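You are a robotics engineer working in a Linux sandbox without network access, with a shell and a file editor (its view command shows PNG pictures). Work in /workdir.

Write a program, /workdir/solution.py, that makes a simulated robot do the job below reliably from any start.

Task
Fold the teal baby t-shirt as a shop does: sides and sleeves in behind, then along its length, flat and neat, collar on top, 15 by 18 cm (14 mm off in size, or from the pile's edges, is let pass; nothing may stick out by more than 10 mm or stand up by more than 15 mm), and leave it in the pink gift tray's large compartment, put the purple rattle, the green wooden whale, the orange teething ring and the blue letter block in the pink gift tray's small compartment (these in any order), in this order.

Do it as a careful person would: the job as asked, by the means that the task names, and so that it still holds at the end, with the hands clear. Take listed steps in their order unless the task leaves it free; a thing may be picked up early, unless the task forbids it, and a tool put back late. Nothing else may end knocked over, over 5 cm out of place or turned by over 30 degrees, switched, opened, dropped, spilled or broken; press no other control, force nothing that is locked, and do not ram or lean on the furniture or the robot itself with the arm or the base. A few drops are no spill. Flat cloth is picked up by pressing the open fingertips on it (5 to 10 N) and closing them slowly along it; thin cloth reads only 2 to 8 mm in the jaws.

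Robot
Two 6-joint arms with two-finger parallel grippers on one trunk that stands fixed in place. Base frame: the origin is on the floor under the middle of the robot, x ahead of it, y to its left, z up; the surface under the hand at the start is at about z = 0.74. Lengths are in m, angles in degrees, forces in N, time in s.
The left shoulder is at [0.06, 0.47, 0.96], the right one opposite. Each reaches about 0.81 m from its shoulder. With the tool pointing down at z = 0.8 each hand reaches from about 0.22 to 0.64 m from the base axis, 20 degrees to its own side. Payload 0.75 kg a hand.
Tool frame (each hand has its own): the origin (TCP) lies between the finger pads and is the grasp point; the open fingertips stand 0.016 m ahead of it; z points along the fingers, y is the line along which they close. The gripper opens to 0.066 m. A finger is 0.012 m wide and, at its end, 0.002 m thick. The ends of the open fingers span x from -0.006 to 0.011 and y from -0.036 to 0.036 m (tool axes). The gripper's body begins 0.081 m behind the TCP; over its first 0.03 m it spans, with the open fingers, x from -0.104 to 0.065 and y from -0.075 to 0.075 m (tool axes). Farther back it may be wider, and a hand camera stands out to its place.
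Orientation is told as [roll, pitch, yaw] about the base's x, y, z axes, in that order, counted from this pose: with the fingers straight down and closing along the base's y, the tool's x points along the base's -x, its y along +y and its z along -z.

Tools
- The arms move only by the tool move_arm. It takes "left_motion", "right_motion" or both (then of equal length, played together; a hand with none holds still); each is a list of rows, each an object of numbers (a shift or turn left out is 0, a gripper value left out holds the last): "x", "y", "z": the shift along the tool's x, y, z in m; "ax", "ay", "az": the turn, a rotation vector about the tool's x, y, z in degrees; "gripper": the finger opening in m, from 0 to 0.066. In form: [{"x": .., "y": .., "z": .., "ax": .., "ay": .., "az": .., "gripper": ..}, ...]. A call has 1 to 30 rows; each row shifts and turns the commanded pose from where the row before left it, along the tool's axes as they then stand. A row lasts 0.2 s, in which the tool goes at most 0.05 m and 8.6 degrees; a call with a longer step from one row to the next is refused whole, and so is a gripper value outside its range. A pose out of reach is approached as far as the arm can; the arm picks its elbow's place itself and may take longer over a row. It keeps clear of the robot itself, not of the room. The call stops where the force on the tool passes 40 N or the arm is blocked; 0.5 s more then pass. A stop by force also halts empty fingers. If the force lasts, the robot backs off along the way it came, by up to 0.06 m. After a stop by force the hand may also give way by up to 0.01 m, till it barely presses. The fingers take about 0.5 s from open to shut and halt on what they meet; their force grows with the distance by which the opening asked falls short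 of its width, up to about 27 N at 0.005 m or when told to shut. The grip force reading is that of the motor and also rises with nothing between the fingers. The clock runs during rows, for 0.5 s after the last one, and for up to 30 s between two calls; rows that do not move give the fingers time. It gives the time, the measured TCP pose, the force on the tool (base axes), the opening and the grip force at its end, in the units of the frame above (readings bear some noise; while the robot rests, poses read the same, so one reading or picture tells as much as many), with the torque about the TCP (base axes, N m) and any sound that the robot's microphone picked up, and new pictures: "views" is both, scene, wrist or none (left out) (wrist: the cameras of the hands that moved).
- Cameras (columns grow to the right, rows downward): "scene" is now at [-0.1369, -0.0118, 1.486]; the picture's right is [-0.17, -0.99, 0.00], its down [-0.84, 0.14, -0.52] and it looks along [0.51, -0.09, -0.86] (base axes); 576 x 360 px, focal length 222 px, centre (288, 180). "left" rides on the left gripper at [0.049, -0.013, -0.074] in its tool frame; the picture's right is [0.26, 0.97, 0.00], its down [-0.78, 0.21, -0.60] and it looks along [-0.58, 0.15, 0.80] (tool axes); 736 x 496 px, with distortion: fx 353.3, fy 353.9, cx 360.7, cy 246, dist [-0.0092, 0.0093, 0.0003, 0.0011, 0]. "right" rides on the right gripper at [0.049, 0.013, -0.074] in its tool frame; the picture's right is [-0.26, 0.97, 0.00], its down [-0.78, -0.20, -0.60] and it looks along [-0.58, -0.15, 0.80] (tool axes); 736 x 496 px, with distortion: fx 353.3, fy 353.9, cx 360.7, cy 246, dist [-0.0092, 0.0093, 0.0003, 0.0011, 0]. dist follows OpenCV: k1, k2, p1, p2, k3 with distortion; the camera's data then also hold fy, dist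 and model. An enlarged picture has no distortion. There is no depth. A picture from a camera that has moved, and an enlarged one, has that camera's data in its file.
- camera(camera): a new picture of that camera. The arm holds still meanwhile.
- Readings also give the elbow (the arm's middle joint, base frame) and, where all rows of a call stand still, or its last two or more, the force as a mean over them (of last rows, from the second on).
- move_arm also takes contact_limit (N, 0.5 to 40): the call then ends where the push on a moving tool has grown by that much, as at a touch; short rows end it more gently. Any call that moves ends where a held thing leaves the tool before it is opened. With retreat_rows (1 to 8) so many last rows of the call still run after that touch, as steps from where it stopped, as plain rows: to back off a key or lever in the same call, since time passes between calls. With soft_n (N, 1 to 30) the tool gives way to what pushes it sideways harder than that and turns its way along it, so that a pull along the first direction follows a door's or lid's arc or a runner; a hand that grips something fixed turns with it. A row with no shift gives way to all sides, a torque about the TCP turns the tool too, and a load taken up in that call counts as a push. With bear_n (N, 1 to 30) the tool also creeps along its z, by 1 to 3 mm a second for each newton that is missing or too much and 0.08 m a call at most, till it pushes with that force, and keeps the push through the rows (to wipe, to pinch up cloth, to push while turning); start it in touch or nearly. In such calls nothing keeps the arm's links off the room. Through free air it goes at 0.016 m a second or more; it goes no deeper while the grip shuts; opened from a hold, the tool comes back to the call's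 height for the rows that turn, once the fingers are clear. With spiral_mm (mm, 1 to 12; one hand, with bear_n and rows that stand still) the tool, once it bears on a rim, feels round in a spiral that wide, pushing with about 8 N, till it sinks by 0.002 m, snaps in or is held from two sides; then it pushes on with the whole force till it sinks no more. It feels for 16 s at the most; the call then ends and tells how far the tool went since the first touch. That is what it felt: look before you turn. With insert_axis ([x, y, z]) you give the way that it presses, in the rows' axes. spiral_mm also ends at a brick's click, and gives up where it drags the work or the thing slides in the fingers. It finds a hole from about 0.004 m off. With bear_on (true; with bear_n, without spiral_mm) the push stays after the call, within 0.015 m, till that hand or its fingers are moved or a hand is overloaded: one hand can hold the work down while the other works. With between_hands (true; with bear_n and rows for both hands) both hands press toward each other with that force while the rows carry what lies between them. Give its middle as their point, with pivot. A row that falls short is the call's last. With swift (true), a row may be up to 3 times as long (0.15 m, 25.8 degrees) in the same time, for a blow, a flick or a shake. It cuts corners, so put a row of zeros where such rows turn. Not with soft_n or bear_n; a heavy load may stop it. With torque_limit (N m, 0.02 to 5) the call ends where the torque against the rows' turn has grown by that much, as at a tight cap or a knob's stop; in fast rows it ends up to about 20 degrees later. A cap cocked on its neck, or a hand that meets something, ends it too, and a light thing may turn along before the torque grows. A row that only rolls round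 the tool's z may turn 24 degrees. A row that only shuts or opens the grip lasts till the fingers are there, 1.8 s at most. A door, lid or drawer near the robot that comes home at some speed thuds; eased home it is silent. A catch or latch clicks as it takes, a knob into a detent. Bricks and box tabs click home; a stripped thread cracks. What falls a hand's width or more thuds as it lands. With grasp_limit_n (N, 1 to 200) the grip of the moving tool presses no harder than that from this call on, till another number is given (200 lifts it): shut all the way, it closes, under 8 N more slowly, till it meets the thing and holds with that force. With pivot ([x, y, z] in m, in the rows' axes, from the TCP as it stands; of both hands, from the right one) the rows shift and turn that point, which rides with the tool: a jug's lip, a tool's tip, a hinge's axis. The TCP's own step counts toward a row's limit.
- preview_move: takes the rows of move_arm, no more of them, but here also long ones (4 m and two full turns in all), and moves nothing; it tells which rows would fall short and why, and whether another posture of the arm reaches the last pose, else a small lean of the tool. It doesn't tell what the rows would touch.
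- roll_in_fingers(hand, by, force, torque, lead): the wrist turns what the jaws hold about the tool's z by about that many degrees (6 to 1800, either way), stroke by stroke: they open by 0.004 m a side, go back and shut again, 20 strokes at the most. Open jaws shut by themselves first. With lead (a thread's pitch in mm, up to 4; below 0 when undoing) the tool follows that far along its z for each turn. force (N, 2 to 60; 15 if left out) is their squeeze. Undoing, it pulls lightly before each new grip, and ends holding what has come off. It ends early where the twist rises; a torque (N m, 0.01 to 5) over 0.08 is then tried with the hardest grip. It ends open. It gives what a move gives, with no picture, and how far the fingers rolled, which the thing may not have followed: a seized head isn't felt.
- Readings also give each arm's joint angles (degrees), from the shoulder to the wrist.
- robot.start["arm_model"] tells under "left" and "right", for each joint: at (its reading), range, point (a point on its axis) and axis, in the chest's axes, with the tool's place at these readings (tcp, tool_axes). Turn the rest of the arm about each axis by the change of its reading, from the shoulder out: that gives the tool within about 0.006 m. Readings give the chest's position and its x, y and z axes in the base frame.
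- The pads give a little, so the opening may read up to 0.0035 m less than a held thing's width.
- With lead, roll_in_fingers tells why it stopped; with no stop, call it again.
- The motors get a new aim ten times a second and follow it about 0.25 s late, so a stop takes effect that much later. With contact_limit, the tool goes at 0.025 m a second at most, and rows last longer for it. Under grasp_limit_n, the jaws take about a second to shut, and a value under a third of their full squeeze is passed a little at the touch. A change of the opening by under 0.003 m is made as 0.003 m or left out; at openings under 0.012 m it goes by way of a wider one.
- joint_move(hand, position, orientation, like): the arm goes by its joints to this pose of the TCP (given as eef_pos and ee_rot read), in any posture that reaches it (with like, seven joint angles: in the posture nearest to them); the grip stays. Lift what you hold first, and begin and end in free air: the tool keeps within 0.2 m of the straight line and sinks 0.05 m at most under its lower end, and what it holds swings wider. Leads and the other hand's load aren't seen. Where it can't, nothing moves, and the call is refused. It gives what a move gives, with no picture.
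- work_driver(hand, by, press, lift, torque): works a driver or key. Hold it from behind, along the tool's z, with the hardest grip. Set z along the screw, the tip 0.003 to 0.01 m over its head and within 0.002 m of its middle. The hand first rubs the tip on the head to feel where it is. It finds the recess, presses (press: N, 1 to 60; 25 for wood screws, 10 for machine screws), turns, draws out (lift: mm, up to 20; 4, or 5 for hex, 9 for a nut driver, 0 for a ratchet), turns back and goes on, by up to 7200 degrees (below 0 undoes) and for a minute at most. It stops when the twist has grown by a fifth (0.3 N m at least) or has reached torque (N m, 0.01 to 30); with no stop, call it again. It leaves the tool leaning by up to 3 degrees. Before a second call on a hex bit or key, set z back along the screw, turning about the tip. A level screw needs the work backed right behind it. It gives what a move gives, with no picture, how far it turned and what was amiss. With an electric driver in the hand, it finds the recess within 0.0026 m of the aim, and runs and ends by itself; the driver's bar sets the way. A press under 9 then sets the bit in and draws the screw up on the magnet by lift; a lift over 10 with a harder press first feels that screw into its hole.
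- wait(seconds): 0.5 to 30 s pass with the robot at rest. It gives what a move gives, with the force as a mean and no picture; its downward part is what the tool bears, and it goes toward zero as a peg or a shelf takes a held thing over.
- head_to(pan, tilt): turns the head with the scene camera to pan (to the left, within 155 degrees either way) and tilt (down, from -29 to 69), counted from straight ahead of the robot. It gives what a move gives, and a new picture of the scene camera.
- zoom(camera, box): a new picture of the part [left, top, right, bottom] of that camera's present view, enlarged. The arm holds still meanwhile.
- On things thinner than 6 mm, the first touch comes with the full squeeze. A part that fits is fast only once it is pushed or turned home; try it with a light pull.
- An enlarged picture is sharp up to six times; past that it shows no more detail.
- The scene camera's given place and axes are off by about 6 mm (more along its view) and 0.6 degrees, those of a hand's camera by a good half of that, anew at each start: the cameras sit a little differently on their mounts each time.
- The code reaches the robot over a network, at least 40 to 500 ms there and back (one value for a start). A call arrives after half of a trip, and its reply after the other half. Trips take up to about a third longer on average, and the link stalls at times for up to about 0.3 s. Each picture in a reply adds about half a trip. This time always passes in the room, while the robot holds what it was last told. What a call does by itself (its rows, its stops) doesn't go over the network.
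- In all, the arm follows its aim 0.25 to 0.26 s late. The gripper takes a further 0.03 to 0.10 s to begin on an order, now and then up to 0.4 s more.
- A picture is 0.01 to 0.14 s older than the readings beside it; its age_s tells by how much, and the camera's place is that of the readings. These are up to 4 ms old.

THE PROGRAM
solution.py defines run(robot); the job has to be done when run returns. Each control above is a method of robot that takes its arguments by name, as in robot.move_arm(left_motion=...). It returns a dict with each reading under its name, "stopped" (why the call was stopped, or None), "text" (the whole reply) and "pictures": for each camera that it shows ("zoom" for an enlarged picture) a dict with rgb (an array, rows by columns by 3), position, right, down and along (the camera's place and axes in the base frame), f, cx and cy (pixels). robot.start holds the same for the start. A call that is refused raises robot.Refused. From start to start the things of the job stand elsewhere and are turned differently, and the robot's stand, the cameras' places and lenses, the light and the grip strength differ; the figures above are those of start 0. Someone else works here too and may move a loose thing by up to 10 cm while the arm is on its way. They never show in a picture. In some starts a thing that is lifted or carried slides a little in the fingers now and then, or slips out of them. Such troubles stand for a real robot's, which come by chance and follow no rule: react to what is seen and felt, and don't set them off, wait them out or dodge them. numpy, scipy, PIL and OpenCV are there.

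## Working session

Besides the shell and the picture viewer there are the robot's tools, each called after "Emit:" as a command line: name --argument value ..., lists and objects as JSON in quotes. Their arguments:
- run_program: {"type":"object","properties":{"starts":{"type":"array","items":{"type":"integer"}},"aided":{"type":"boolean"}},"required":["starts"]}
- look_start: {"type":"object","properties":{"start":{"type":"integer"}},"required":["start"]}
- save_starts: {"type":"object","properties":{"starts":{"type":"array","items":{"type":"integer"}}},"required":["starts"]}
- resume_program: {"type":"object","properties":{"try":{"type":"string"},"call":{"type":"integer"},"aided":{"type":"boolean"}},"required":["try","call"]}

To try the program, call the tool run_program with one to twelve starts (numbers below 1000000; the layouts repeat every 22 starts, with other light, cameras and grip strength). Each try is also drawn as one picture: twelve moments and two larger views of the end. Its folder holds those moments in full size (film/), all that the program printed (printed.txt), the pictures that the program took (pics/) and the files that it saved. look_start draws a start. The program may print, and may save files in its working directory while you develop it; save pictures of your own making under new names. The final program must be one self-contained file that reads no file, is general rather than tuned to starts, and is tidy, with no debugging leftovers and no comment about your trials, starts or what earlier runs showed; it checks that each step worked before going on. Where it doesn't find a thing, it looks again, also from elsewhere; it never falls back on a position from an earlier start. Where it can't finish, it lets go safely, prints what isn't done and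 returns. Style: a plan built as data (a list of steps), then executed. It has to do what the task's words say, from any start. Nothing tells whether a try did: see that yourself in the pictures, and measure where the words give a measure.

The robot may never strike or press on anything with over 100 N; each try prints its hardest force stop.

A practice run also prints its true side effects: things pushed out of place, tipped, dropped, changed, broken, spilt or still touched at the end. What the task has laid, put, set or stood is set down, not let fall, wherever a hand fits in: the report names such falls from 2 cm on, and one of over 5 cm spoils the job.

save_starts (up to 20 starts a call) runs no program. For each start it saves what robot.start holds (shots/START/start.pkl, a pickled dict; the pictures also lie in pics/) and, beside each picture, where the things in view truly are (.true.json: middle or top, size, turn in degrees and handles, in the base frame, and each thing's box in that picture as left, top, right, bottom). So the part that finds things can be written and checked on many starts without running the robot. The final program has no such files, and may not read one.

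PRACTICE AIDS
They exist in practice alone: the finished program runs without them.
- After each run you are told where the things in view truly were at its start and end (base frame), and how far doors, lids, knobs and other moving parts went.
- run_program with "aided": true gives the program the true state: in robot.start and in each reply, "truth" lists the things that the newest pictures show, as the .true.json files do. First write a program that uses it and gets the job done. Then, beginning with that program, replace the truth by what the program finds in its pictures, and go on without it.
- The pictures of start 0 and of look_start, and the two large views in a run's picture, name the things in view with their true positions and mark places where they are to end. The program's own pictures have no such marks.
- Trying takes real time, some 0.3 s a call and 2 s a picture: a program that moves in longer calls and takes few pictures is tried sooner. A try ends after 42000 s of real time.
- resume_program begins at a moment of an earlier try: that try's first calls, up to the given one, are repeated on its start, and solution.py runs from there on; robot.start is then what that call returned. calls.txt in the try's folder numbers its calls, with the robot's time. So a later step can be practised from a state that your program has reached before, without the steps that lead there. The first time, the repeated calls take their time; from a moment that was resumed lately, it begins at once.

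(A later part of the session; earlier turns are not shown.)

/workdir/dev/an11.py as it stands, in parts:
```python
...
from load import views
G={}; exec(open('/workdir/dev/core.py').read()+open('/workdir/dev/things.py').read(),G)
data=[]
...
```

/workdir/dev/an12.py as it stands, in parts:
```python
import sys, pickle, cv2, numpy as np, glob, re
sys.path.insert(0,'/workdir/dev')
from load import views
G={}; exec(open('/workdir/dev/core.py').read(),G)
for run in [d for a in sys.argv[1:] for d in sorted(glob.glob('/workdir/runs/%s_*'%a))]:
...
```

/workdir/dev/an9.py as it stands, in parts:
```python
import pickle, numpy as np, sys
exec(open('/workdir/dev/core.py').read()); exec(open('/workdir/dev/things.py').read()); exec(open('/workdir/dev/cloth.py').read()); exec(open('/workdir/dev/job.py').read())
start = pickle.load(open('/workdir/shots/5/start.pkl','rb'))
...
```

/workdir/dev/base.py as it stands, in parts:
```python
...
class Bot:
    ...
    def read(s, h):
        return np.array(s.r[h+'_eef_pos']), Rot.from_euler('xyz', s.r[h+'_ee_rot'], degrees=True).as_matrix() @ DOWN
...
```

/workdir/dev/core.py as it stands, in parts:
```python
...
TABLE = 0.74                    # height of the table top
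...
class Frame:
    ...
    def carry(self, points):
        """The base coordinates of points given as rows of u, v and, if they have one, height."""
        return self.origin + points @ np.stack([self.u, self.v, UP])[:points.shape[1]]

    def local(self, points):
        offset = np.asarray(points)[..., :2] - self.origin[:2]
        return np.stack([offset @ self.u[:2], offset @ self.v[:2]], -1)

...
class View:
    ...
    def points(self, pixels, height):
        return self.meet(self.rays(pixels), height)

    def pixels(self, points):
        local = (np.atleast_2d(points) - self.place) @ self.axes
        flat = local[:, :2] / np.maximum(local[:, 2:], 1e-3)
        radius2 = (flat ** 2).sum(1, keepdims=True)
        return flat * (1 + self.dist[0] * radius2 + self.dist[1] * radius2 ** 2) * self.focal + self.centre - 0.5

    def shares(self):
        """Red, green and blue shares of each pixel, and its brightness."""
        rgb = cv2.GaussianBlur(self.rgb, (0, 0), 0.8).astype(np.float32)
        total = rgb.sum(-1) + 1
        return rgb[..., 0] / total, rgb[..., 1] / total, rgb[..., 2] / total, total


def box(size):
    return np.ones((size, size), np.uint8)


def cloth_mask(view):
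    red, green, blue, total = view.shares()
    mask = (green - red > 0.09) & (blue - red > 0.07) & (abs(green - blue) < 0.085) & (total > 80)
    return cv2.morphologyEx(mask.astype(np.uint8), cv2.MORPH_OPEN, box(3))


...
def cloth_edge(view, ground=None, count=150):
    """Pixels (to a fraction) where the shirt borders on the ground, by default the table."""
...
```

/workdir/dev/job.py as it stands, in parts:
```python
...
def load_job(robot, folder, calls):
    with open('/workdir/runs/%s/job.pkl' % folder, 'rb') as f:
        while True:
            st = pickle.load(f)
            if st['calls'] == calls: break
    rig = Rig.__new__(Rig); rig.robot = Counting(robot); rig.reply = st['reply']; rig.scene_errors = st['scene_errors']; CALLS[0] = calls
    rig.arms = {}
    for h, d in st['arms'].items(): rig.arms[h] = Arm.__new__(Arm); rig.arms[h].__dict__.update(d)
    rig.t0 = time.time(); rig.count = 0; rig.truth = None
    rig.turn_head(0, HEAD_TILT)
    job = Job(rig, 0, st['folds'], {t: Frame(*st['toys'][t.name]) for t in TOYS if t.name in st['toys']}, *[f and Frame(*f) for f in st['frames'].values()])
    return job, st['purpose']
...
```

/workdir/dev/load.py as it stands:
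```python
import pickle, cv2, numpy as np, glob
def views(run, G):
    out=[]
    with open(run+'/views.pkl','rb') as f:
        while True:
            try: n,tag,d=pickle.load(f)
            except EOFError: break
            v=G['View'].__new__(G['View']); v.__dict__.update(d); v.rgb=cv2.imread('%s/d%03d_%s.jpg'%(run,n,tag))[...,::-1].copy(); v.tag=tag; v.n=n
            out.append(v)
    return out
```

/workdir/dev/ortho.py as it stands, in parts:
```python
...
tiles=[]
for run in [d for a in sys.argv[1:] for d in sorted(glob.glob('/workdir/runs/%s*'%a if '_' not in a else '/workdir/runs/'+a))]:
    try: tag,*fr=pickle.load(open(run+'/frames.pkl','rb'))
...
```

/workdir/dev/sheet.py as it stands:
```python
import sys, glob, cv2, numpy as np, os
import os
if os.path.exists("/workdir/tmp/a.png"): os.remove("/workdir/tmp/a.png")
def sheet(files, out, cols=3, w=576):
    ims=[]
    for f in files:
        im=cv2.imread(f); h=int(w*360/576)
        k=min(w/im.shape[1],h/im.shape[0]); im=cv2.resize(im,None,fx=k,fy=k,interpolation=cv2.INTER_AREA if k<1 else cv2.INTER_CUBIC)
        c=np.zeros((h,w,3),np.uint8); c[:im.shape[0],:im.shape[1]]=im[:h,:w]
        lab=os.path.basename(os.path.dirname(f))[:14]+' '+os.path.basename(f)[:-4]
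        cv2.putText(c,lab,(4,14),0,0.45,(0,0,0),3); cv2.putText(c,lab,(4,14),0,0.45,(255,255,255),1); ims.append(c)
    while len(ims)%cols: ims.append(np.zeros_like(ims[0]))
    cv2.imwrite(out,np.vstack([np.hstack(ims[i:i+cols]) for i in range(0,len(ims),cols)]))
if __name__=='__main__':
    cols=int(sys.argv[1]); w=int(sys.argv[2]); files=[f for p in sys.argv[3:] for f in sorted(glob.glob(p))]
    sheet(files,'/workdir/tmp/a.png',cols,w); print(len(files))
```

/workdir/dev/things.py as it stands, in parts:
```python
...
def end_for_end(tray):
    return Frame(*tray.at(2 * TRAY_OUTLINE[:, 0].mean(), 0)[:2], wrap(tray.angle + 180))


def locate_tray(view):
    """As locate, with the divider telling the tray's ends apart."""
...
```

View /workdir/tmp/a.png

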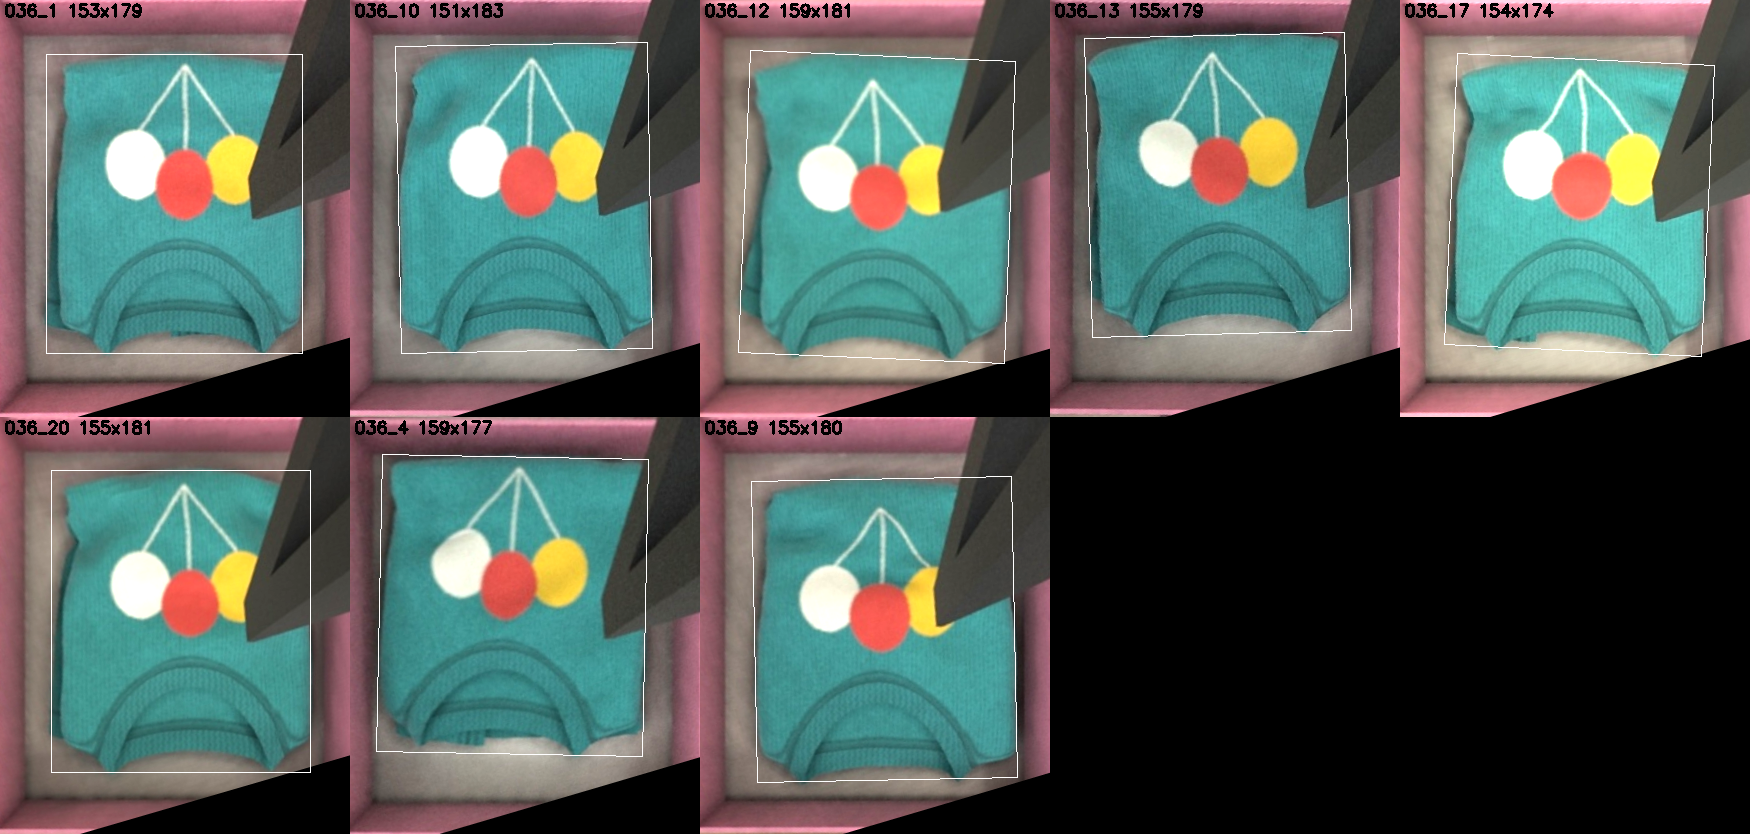

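```bash
cd /workdir; for d in runs/036_start* runs/035_start{2,6,15,21,8}; do echo -n "$(basename $d) "; sed -n '/STEP fold the shirt/,/STEP bring the f/p' $d/log.txt | grep '# shirt\|# lifted' | sed 's/# //; s/Frame//' | cut -c1-32 | tr '\n' ' '; sed -n '/STEP fold the shirt/,/STEP bring the f/p' $d/log.txt | grep '^fold_leng' | tail -3 | head -1 | sed 's/r\[[^]]*\] F\[[^]]*\]//g' | cut -c23-120; done; sed -n 112,122p runs/036_start9/log.txt | cut -c1-420; cat runs/03[56]*/log.txt | grep -c 'held thing left'; cat runs/03[56]*/log.txt | grep '^press' | grep -o 'F\[[^]]*\]' | tr -d 'F[]' | awk '{print int($3/5)*5}' | sort -n | uniq -c | tr '\n' ' '
```

```text
036_start1 shirt (0.2931, 0.0767, -14.8) 1. lifted (0.2741, 0.0826, -13.9) 1  | l [627  48 768] e[-2  0  2]  o2.9 g33 | r [603 -37 767] e[-4  2  1]  o3.5 g33 
036_start10 shirt (0.2942, 0.0748, -14.7) 1. lifted (0.2737, 0.0823, -14.3) 1  | l [628  45 770] e[0 0 4]  o3.9 g6 | r [602 -40 768] e[-3  2  2]  o3.9 g21 
036_start12 shirt (0.2957, 0.0871, -19.6) 1. lifted (0.2816, 0.1022, -21.4) 1 shirt (0.2846, 0.0927, -19.9) 0. lifted (0.2658, 0.1064, -19.9) 1  | l [606  26 759] e[-4  2 -7]  o3.4 g32 | r [572 -62 757] e[-8 -2 -9]  o5.3 g4 
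036_start13 shirt (0.2966, 0.0860, -16.2) 1. lifted (0.2793, 0.0969, -17.1) 1  | l [631  34 772] e[ 2 -1  6]  o3.5 g8 | r [601 -47 772] e[-1  4  6]  o3.5 g30 
036_start17 shirt (0.2969, 0.0809, -16.1) 1. lifted (0.2764, 0.0916, -16.2) 1  | l [627  36 768] e[-1 -2  2]  o3.4 g28 | r [598 -46 768] e[-5  3  2]  o3.5 g33 
036_start20 shirt (0.2953, 0.0908, -16.4) 1. lifted (0.2764, 0.0947, -16.1) 0  | l [627  43 765] e[ 0  4 -1]  o3.1 g7 | r [597 -46 765] e[-5  1 -1]  o4.1 g10 
036_start4 shirt (0.2929, 0.0855, -16.1) 1. lifted (0.2714, 0.0914, -16.0) 1  | l [622  37 768] e[-1 -1  2]  o3.5 g26 | r [597 -45 771] e[-1  3  5]  o3.8 g26 
036_start9 shirt (0.2938, 0.0774, -14.8) 0. lifted (0.2738, 0.0748, -12.6) 1  | l [624  41 766] e[-3  1  0]  o1.4 g33 | r [602 -45 766] e[-5  3  0]  o4.2 g9  stops so far: 1, 
035_start2 shirt (0.2945, 0.0789, -15.9) 1. lifted (0.2761, 0.0806, -14.8) 1  | l [608  36 769] e[ 0 -1  3]  o3.0 g33 | r [581 -47 768] e[-4  2  2]  o3.5 g33 
035_start6 shirt (0.2947, 0.0807, -15.7) 1. lifted (0.2747, 0.0863, -14.6) 1  | l [605  40 765] e[ 0  1 -1]  o2.7 g29 | r [577 -44 766] e[-6  4  0]  o3.5 g29 
035_start15 shirt (0.2908, 0.0761, -14.5) 1. lifted (0.2721, 0.0887, -16.3) 1  | l [604  40 769] e[0 0 3]  o3.2 g25 | r [575 -44 766] e[-4  3  0]  o3.2 g25 
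035_start21 shirt (0.2944, 0.0726, -13.7) 1. lifted (0.2727, 0.0840, -14.4) 1  | l [600  42 764] e[-4 -1 -2]  o3.4 g14 | r [577 -42 765] e[-6  3 -1]  o3.4 g33 
035_start8 shirt (0.2937, 0.0745, -13.9) 0. lifted (0.2736, 0.0880, -14.5) 1  | l [600  39 764] e[-4  0 -2]  o4.3 g7 | r [575 -44 765] e[-6  4 -1]  o3.6 g21 
lower     w2376 t192.7 | l [311 130 779] e[-3  5 -2] r[1 1 0] F[0 1 3] o30.2 g0 | r [285  26 774] e[-4 -4 -7] r[-1  0  0] F[-1 -2  2] o30.2 g0 
lower     w2383 t193.9 | l [312 128 763] e[-2  3 -2] r[1 1 0] F[-4  4  4] o30.2 g0 | r [287  28 762] e[-2 -2 -3] r[-1  0  0] F[-2 -5  3] o30.2 g0 
lower     w2403 t195.0 | l [313 125 754] e[-1  0  0] r[1 1 0] F[-3  2  5] o30.2 g0 | r [289  30 753] e[-1  0 -1] r[-1  0  0] F[-2 -6  3] o30.2 g0 
press     w2455 t196.8 | l [315 125 750] e[ 2 -3  8] r[0 1 1] F[-6 11 23] o31.4 g4 | r [290  31 749] e[3 4 9] r[0 0 0] F[ -5 -10  12] o30.5 g0 
press     w2505 t198.1 | l [314 125 750] e[ 3 -7  9] r[0 1 1] F[-4  6 19] o30.5 g0 | r [289  31 749] e[ 5  9 13] r[1 0 0] F[-1 -4 11] o30.2 g0 
pinch     w2593 t200.7 | l [311 127 749] e[0 0 0] r[0 0 0] F[-9 12 25] o15.4 g0 | r [289  32 749] e[0 0 0] r[0 0 0] F[-1 -2 12] o6.7 g2 stopped in row 3 (left hand): the force on the tool passed its limit at 57 N (the readings are from after the stop); the commanded pose is now the measured one
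pinch     w2866 t211.7 | l [308 128 749] e[-2  1  1] r[0 0 0] F[ 1 -1  1] o1.4 g33 | r [288  32 750] e[-1  0  0] r[0 0 0] F[1 2 2] o4.2 g10  stops so far: 1, the hardest at 57 N
ease_off  w2892 t212.8 | l [306 129 762] e[-3  1 -5] r[1 1 0] F[ 5 -4 -6] o1.4 g32 | r [288  30 759] e[ 0 -3 -9] r[-1  1  0] F[ 5  8 -6] o4.2 g9  stops so far: 1, the hardest at 57 N
# skew 16 8
fold_leng w2964 t215.5 | l [323 120 820] e[ -7   3 -10] r[ 1  1 -1] F[-1  0 -6] o1.4 g33 | r [303  24 816] e[ -4  -5 -14] r[-1  1  0] F[ 1  2 -6] o4.2 g9  stops so far: 1, the hardest at 57 N
# lifted Frame(0.2738, 0.0748, -12.6) 1.0
16
    111 5     272 10     108 15      21 20       3 25       1 30 
```

```bash
cd /workdir; grep -h 'FAILED' runs/03*/log.txt runs/02[5-9]*/log.txt | sort | uniq -c | cut -c1-150; cat > dev/an13.py <<'E'
import re,sys,glob,numpy as np
from collections import defaultdict
# toys: hover estimates against the scene estimate; opening while held; presses: contact height over the nominal
P=defaultdict(list)
for d in [d for a in sys.argv[1:] for d in sorted(glob.glob('runs/%s_*'%a))]:
    L=open(d+'/log.txt').read().split('\n'); last={}; out=[]; step=''; first=True
    for i,l in enumerate(L):
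        if l.startswith('# STEP'): step=l[7:-2]
        m=re.match(r'# (purple|green|orange|blue) .*?Frame\((.*?), (.*?),.*?\) ([\d.]+) (.*)',l)
        if m:
            p=np.array([float(m[2]),float(m[3])])
            if m[1] in last and np.linalg.norm(p-last[m[1]])>0.012: out.append('%s moved %d (%s)'%(m[1],np.linalg.norm(p-last[m[1]])*1000,step[:14]))
            last[m[1]]=p
        m=re.match(r'# hover Frame\((.*?), (.*?),',l)
        if m:
            p=np.array([float(m[1]),float(m[2])]); k=min(last,key=lambda k:np.linalg.norm(last[k]-p))
            if np.linalg.norm(p-last[k])>0.008: out.append('hover %s %d (%s)'%(k,np.linalg.norm(p-last[k])*1000,step[:14]))
            last[k]=p
        if l.startswith('press') and not L[i-1].startswith('press'):
            kind=[x.split()[0] for x in L[i:i+4] if not x.startswith(('press','#'))][0]
            for m in re.finditer(r'\| ([lr]) \[(.*?)\].*?F\[(.*?)\]',l): P[(step[:16],kind,m[1])].append((float(m[2].split()[2])-740,float(m[3].split()[2])))
    if out: print(d[5:],out)
for k,v in P.items(): v=np.array(v); print(k,len(v),'z %.1f +- %.1f (%d..%d)  F %.1f max %d'%(v[:,0].mean(),v[:,0].std(),v[:,0].min(),v[:,0].max(),v[:,1].mean(),v[:,1].max()))
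E
python3 dev/an13.py 032 034 035 036
```

```text
      1 # FAILED stopped in row 1 (left hand): the held thing left the tool
      1 # FAILED stopped in row 6 (right hand): the held thing left the tool
      1 # FAILED stopped in row 9 (left hand): the arm was blocked (arm near the robot's body)
      2 # FAILED the left hand does not reach its place
      1 # FAILED the right hand does not reach its place
      1 # FAILED the right hand holds no cloth
      1 # FAILED the shirt does not slide to its place
      2 # FAILED the shirt is not to be seen lying flat
032_start1 ['hover purple 8 (put the purple)']
032_start12 ['hover purple 34 (put the purple)', 'purple moved 30 (put the purple)']
034_start1 ['hover purple 8 (put the purple)', 'blue moved 432 (put the blue l)', 'hover blue 20 (put the blue l)', 'hover blue 17 (put the blue l)', 'hover blue 18 (put the blue l)', 'hover blue 17 (put the blue l)']
034_start12 ['hover purple 39 (put the purple)', 'hover blue 81 (put the purple)', 'blue moved 81 (put the blue l)']
034_start16 ['hover purple 60 (put the purple)']
034_start3 ['hover purple 53 (put the purple)', 'hover purple 8 (put the purple)']
034_start7 ['orange moved 29 (put the orange)']
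035_start2 ['orange moved 131 (bring the tray)']
036_start1 ['hover purple 9 (put the purple)']
036_start12 ['hover purple 35 (put the purple)', 'hover blue 84 (put the purple)', 'blue moved 84 (put the blue l)']
036_start17 ['orange moved 108 (bring the tray)']
036_start4 ['hover green 17 (put the green )', 'hover green 15 (put the green )', 'hover orange 109 (put the green )', 'orange moved 109 (put the orange)']
('fold the left si', 'slide', 'l') 33 z 4.7 +- 0.8 (3..6)  F 9.4 max 12
('fold the left si', 'slide', 'r') 33 z 4.6 +- 0.7 (4..7)  F 9.0 max 14
('fold the left si', 'pinch', 'r') 33 z 5.0 +- 1.0 (2..6)  F 10.7 max 14
('fold the left si', 'pinch', 'l') 33 z 4.2 +- 0.9 (3..6)  F 14.4 max 18
('fold the right s', 'slide', 'l') 32 z 5.2 +- 1.0 (3..7)  F 7.8 max 12
('fold the right s', 'slide', 'r') 32 z 7.8 +- 1.0 (6..10)  F 9.2 max 11
('fold the right s', 'pinch', 'l') 32 z 5.2 +- 1.2 (3..8)  F 10.5 max 16
('fold the right s', 'pinch', 'r') 32 z 3.8 +- 0.8 (3..6)  F 12.0 max 18
('fold the shirt a', 'pinch', 'l') 33 z 9.4 +- 0.9 (8..11)  F 22.0 max 30
('fold the shirt a', 'pinch', 'r') 33 z 8.8 +- 0.7 (7..10)  F 14.1 max 20
('bring the folded', 'slide', 'l') 23 z 14.7 +- 1.1 (13..17)  F 8.0 max 11
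('lay the shirt in', 'pinch', 'l') 24 z 12.0 +- 1.2 (10..14)  F 15.8 max 23
('lay the shirt in', 'pinch', 'r') 33 z 10.6 +- 2.2 (6..15)  F 11.3 max 18
('bring the folded', 'slide', 'r') 14 z 13.2 +- 1.7 (10..15)  F 6.6 max 9
```

```bash
cd /workdir; grep -H 'FAILED' runs/03*/log.txt runs/02[5-9]*/log.txt | cut -c6-110; sed -n '/STEP put the green/,/STEP put the orange/p' runs/036_start4/log.txt | grep -v '# tray' | sed 's/r\[[^]]*\] //' | cut -c1-170 | head -24; python3 dev/sheet.py 4 480 $(ls runs/036_start4/d0[6-9]?_{whale,hover,held_l}.jpg | sort | head -12 | tail -8)
```

```text
032_start12/log.txt:# FAILED stopped in row 1 (left hand): the held thing left the tool
032_start12/log.txt:# FAILED stopped in row 9 (left hand): the arm was blocked (arm near the robot's body
032_start9/log.txt:# FAILED the right hand holds no cloth
034_start1/log.txt:# FAILED the left hand does not reach its place
034_start1/log.txt:# FAILED the right hand does not reach its place
034_start3/log.txt:# FAILED stopped in row 6 (right hand): the held thing left the tool
036_start12/log.txt:# FAILED the left hand does not reach its place
025_start27/log.txt:# FAILED the shirt does not slide to its place
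025_start34/log.txt:# FAILED the shirt is not to be seen lying flat
025_start34/log.txt:# FAILED the shirt is not to be seen lying flat
# STEP put the green wooden whale in the small compartment 0
# CALL 265
# None
# green wooden whale Frame(0.7230, 0.2973, 133.9) 0.95 {'name': 'green wooden whale', 'centre': [0.73, 0.289, 0.75], 'size': [0.063, 0.02, 0.032], 'yaw': 135.0, 'tilt': 9
pick      w4695 t384.4 | l [681 317 799] e[-3  1 -1] F[-8  1  3] o66.0 g0 
# hover Frame(0.7338, 0.2834, -47.4) 0.97
pick      w4698 t386.9 | l [695 310 813] e[0 1 3] F[3 0 3] o66.0 g0 
# hover Frame(0.7229, 0.2949, 135.9) 0.99
# grip lean 39 roll -0
pick      w4700 t388.7 | l [703 312 776] e[-3  1 -3] F[-13   1   4] o56.0 g0 
settle    w4700 t389.6 | l [706 310 776] e[ 0 -1 -2] F[-14   1   3] o56.0 g0 
pick      w4702 t391.2 | l [728 298 751] e[4 5 4] F[-21   4  11] o55.6 g0 
settle    w4702 t392.1 | l [730 298 751] e[5 5 4] F[7 3 9] o55.6 g0 
pick      w4704 t394.2 | l [730 297 751] e[5 4 4] F[-4  2  8] o31.0 g18 
pick      w4706 t395.4 | l [720 297 755] e[ -4   3 -22] F[17 -3 -7] o31.0 g18 
set_down  w4710 t398.8 | l [532 371 813] e[-1  1 -8] F[ 8 -2 -5] o31.0 g18 
set_down  w4712 t400.6 | l [534 370 780] e[1 0 3] F[0 0 2] o31.0 g18 
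set_down  w4713 t401.7 | l [530 371 760] e[-2  1  1] F[-3  2  4] o31.0 g18 
set_down  w4715 t402.8 | l [532 370 751] e[-1  0  4] F[-6  3 10] o31.0 g18 
settle    w4716 t403.7 | l [535 369 751] e[ 2 -1  4] F[-9  3 15] o31.0 g18 
set_down  w4718 t406.0 | l [535 371 751] e[2 1 4] F[-2  1  2] o42.8 g0 
set_down  w4720 t408.0 | l [512 371 817] e[ -2   1 -13] F[ 4 -2 -4] o43.0 g0 
pick      w4722 t410.9 | l [505 369 824] e[ 0 -1  4] F[ 2 -1  4] o65.9 g0 
# hover Frame(0.5257, 0.3691, 176.6) 0.97
8
```

View /workdir/tmp/a.png

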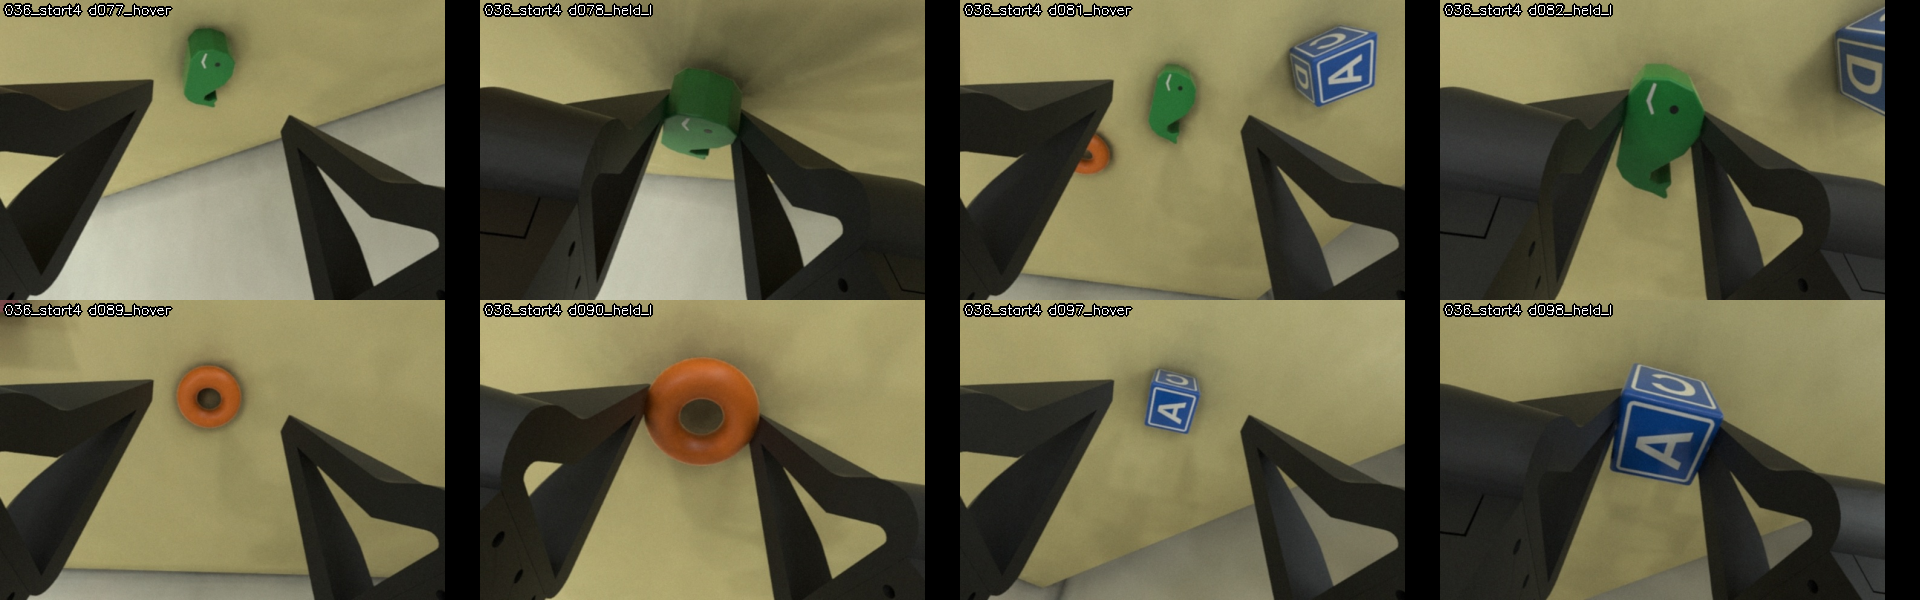

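```bash
cd /workdir; grep -h '# rim' runs/03[12]*/log.txt | cut -c1-110; cat > dev/t2.py <<'E'
import sys, pickle, cv2, numpy as np, glob, re
sys.path.insert(0,'/workdir/dev')
from load import views
G={}; exec(open('/workdir/dev/core.py').read()+open('/workdir/dev/things.py').read()+open('/workdir/dev/cloth.py').read(),G); globals().update({k:v for k,v in G.items() if not k.startswith('__')})
tiles=[]
for run in [d for a in sys.argv[2:] for d in sorted(glob.glob('/workdir/runs/%s*'%a if '_' not in a else '/workdir/runs/'+a))]:
    vs=views(run,G); w=[x for x in vs if x.tag==sys.argv[1]]
    if not w: continue
    w=w[-1]; tray,_=locate_tray([x for x in vs if x.tag=='tray' and x.n<w.n][-1])
    if abs(tray.angle)>90: tray=end_for_end(tray)
    p=tray.local(w.points(cloth_edge(w,1-cloth_mask(w),600),TABLE+0.014))
    r,g,b,t=w.shares(); hsv=cv2.cvtColor(cv2.GaussianBlur(w.rgb,(0,0),1),cv2.COLOR_RGB2HSV)
    c=max(cv2.findContours(cloth_mask(w),cv2.RETR_EXTERNAL,cv2.CHAIN_APPROX_NONE)[0],key=cv2.contourArea); fill=cv2.fillPoly(np.zeros(r.shape,np.uint8),[c],1)
    holes=cv2.morphologyEx(fill&(1-cloth_mask(w)),cv2.MORPH_OPEN,box(9)); rows,cols=np.nonzero(holes)
    q=tray.local(w.points(np.c_[cols,rows],TABLE+0.03)); mid=(q[:,1].min()+q[:,1].max())/2
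    u,v=p.T; near=u<q[:,0].min()-0.02; far=(u>q[:,0].max()+0.01)&(u<u.max()-0.03); midz=~near&(u<q[:,0].max())
    f=lambda k:(v[k].max()-mid, mid-v[k].min())
    print(run[-11:],'print u %3d..%3d mid %3d w %3d'%(q[:,0].min()*1e3,q[:,0].max()*1e3,mid*1e3,np.ptp(q[:,1])*1e3),'near L,R',np.round(np.array(f(near))*1e3),'W %d'%(sum(f(near))*1e3),'mid',np.round(np.array(f(midz))*1e3),'far',np.round(np.array(f(far))*1e3) if far.any() else '', 'u %d..%d'%(u.min()*1e3,u.max()*1e3))
    res=0.0006; U,V=np.meshgrid(np.arange(0.125,-0.11,-res),np.arange(0.1,-0.1,-res),indexing='ij')
    px=w.pixels(tray.carry(np.c_[U.ravel(),V.ravel(),np.full(U.size,0.014)])).astype(np.float32).reshape(*U.shape,2)
    im=cv2.convertScaleAbs(cv2.remap(w.rgb,px[...,0],px[...,1],1)[...,::-1],alpha=1.6)
    for a,b_ in p: cv2.circle(im,(int((0.1-b_)/res),int((0.125-a)/res)),1,(255,255,255),-1)
    cv2.putText(im,run.split('/')[-1].replace('start',''),(4,16),0,0.55,(0,0,0),2); tiles.append(im)
n=6
while len(tiles)%n: tiles.append(0*tiles[0])
cv2.imwrite('/workdir/tmp/a.png',np.vstack([np.hstack(tiles[i:i+n]) for i in range(0,len(tiles),n)]))
E
python3 dev/t2.py done 031 032 036
```

```text
# rim Frame(0.5497, -0.0137, -3.4) Frame(0.5499, -0.0136, -3.4) 0.5172103674936698
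# rim Frame(0.5418, 0.0088, 0.1) Frame(0.5425, 0.0087, -0.0) 0.5055964779729947
# rim Frame(0.5537, 0.0016, -0.7) Frame(0.5540, 0.0015, -0.7) 0.5090835627467218
# rim Frame(0.5506, 0.0093, -0.2) Frame(0.5513, 0.0091, -0.3) 0.5110208306485184
# rim Frame(0.5519, 0.0028, -0.3) Frame(0.5545, 0.0030, -0.2) 0.5436939413297054
# rim Frame(0.5467, 0.0021, -0.8) Frame(0.5473, 0.0023, -0.6) 0.5280627282418467
# rim Frame(0.5509, -0.0125, -2.8) Frame(0.5513, -0.0123, -2.6) 0.5210060834490139
# rim Frame(0.5488, 0.0022, -2.5) Frame(0.5494, 0.0015, -2.9) 0.5188690199615882
031_start12 print u -25.. 40 mid  -2 w  88 near L,R [83. 65.] W 147 mid [90. 64.] far [62. 64.] u -77..113
031_start16 print u -13.. 44 mid   4 w  88 near L,R [78. 83.] W 160 mid [78. 81.] far [61. 73.] u -78..104
/031_start3 print u -29.. 26 mid   2 w  89 near L,R [76. 83.] W 159 mid [76. 81.] far [72. 74.] u -76..99
/031_start7 print u -27.. 32 mid   1 w  87 near L,R [84. 73.] W 156 mid [81. 73.] far [66. 69.] u -77..99Traceback (most recent call last):
  File "/workdir/dev/t2.py", line 15, in <module>
    q=tray.local(w.points(np.c_[cols,rows],TABLE+0.03)); mid=(q[:,1].min()+q[:,1].max())/2
                                                              ~~~~~~~~~~^^
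    return umr_minimum(a, axis, None, out, keepdims, initial, where)
ValueError: zero-size array to reduction operation minimum which has no identity
```

View /workdir/tmp/a.png

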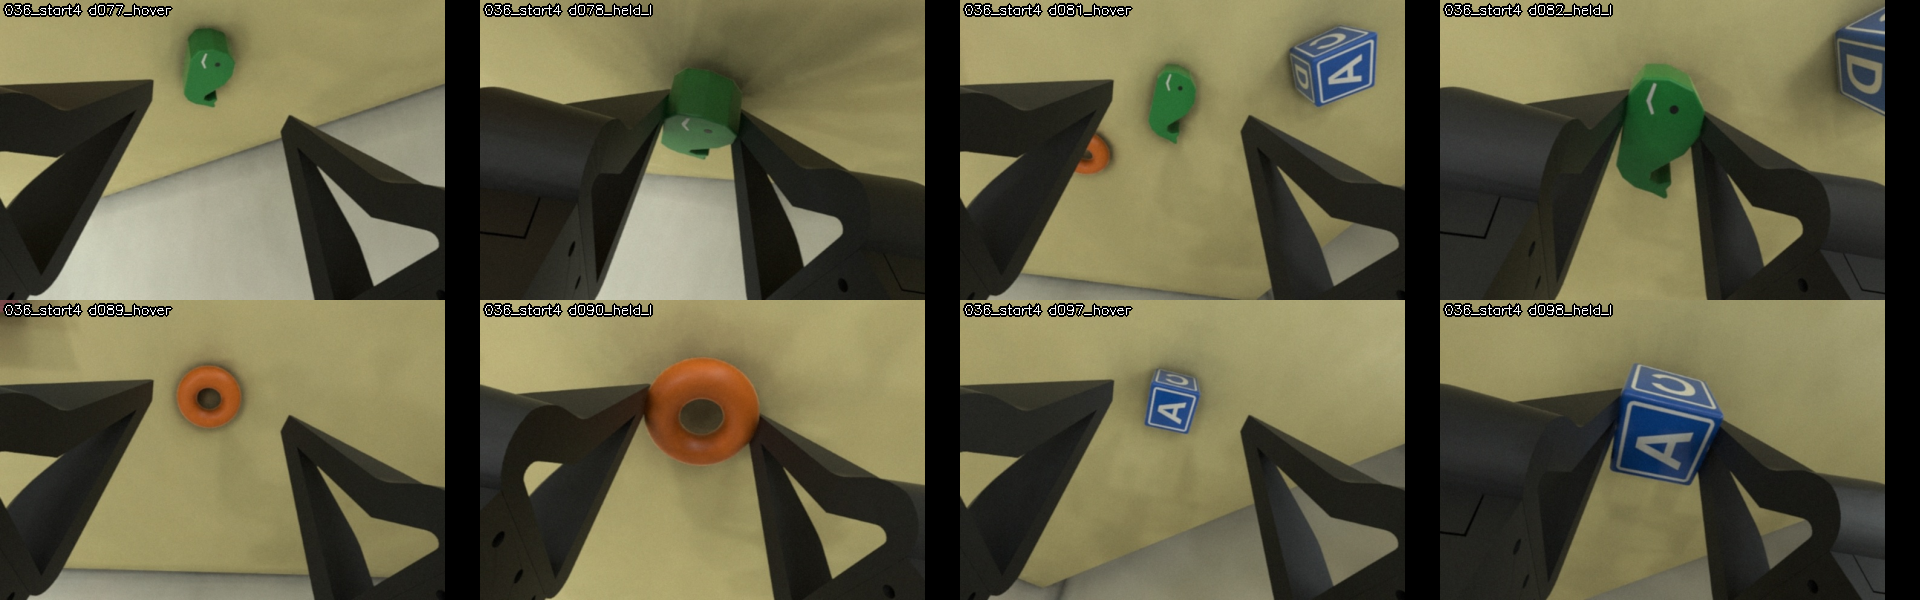

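```bash
cd /workdir; python3 - <<'E'
s=open('dev/t2.py').read()
a=s.index("    c=max(cv2.findC"); b=s.index("    q=tray.local")
s=s[:a]+'''    cm=cloth_mask(w); fill=cv2.erode(cv2.fillConvexPoly(np.zeros(r.shape,np.uint8),cv2.convexHull(cv2.findNonZero(cm)),1),box(21))
    holes=cv2.morphologyEx(fill&(r>0.3)&(w.rgb[...,0]>2.2*np.median(w.rgb[...,0][cm>0])),cv2.MORPH_OPEN,box(9)); rows,cols=np.nonzero(holes)
    if not len(rows): print(run,'none',w.rgb.shape,cm.sum(),np.median(w.rgb[cm>0],0)); continue
'''+s[b:]
open('dev/t2.py','w').write(s)
E
python3 dev/t2.py done 031 032 036
```

```text
031_start12 print u -24.. 39 mid  -2 w  87 near L,R [83. 65.] W 147 mid [90. 64.] far [62. 64.] u -77..113
031_start16 print u -12.. 43 mid   5 w  87 near L,R [78. 83.] W 160 mid [78. 81.] far [62. 74.] u -78..104
/031_start3 print u -28.. 25 mid   2 w  87 near L,R [76. 83.] W 159 mid [75. 81.] far [72. 74.] u -76..99
/031_start7 print u -26.. 31 mid   1 w  86 near L,R [84. 73.] W 156 mid [81. 73.] far [66. 69.] u -77..99
/032_start1 print u -18.. 35 mid   0 w  88 near L,R [77. 87.] W 164 mid [77. 86.] far [65. 81.] u -78..99
032_start12 print u -17.. 32 mid   4 w  88 near L,R [79. 95.] W 174 mid [78. 96.] far [68. 76.] u -77..105
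032_start20 print u  -6.. 45 mid   7 w  86 near L,R [83. 90.] W 173 mid [81. 88.] far [65. 79.] u -77..110
/032_start9 print u  -8.. 43 mid   0 w  87 near L,R [87. 75.] W 162 mid [83. 74.] far [69. 70.] u -77..102
/036_start1 print u  -2.. 49 mid  -3 w  87 near L,R [89. 71.] W 160 mid [84. 71.] far [69. 66.] u -77..107
036_start10 print u  -3.. 55 mid  -2 w  87 near L,R [76. 75.] W 150 mid [75. 72.] far [67. 65.] u -76..114
036_start12 print u  -7.. 38 mid  -2 w  89 near L,R [89. 78.] W 166 mid [83. 79.] far [68. 74.] u -77..105
036_start13 print u   4.. 49 mid   3 w  87 near L,R [83. 81.] W 163 mid [78. 78.] far [75. 75.] u -72..116
036_start17 print u  -3.. 47 mid  -4 w  87 near L,R [83. 75.] W 157 mid [76. 73.] far [68. 68.] u -76..100
036_start20 print u  -3.. 46 mid  -8 w  87 near L,R [85. 73.] W 157 mid [81. 73.] far [71. 64.] u -77..107
/036_start4 print u   5.. 53 mid   8 w  85 near L,R [79. 87.] W 165 mid [79. 81.] far [70. 79.] u -73..115
/036_start9 print u -10.. 36 mid  -2 w  89 near L,R [74. 81.] W 155 mid [74. 79.] far [68. 72.] u -76..96
```

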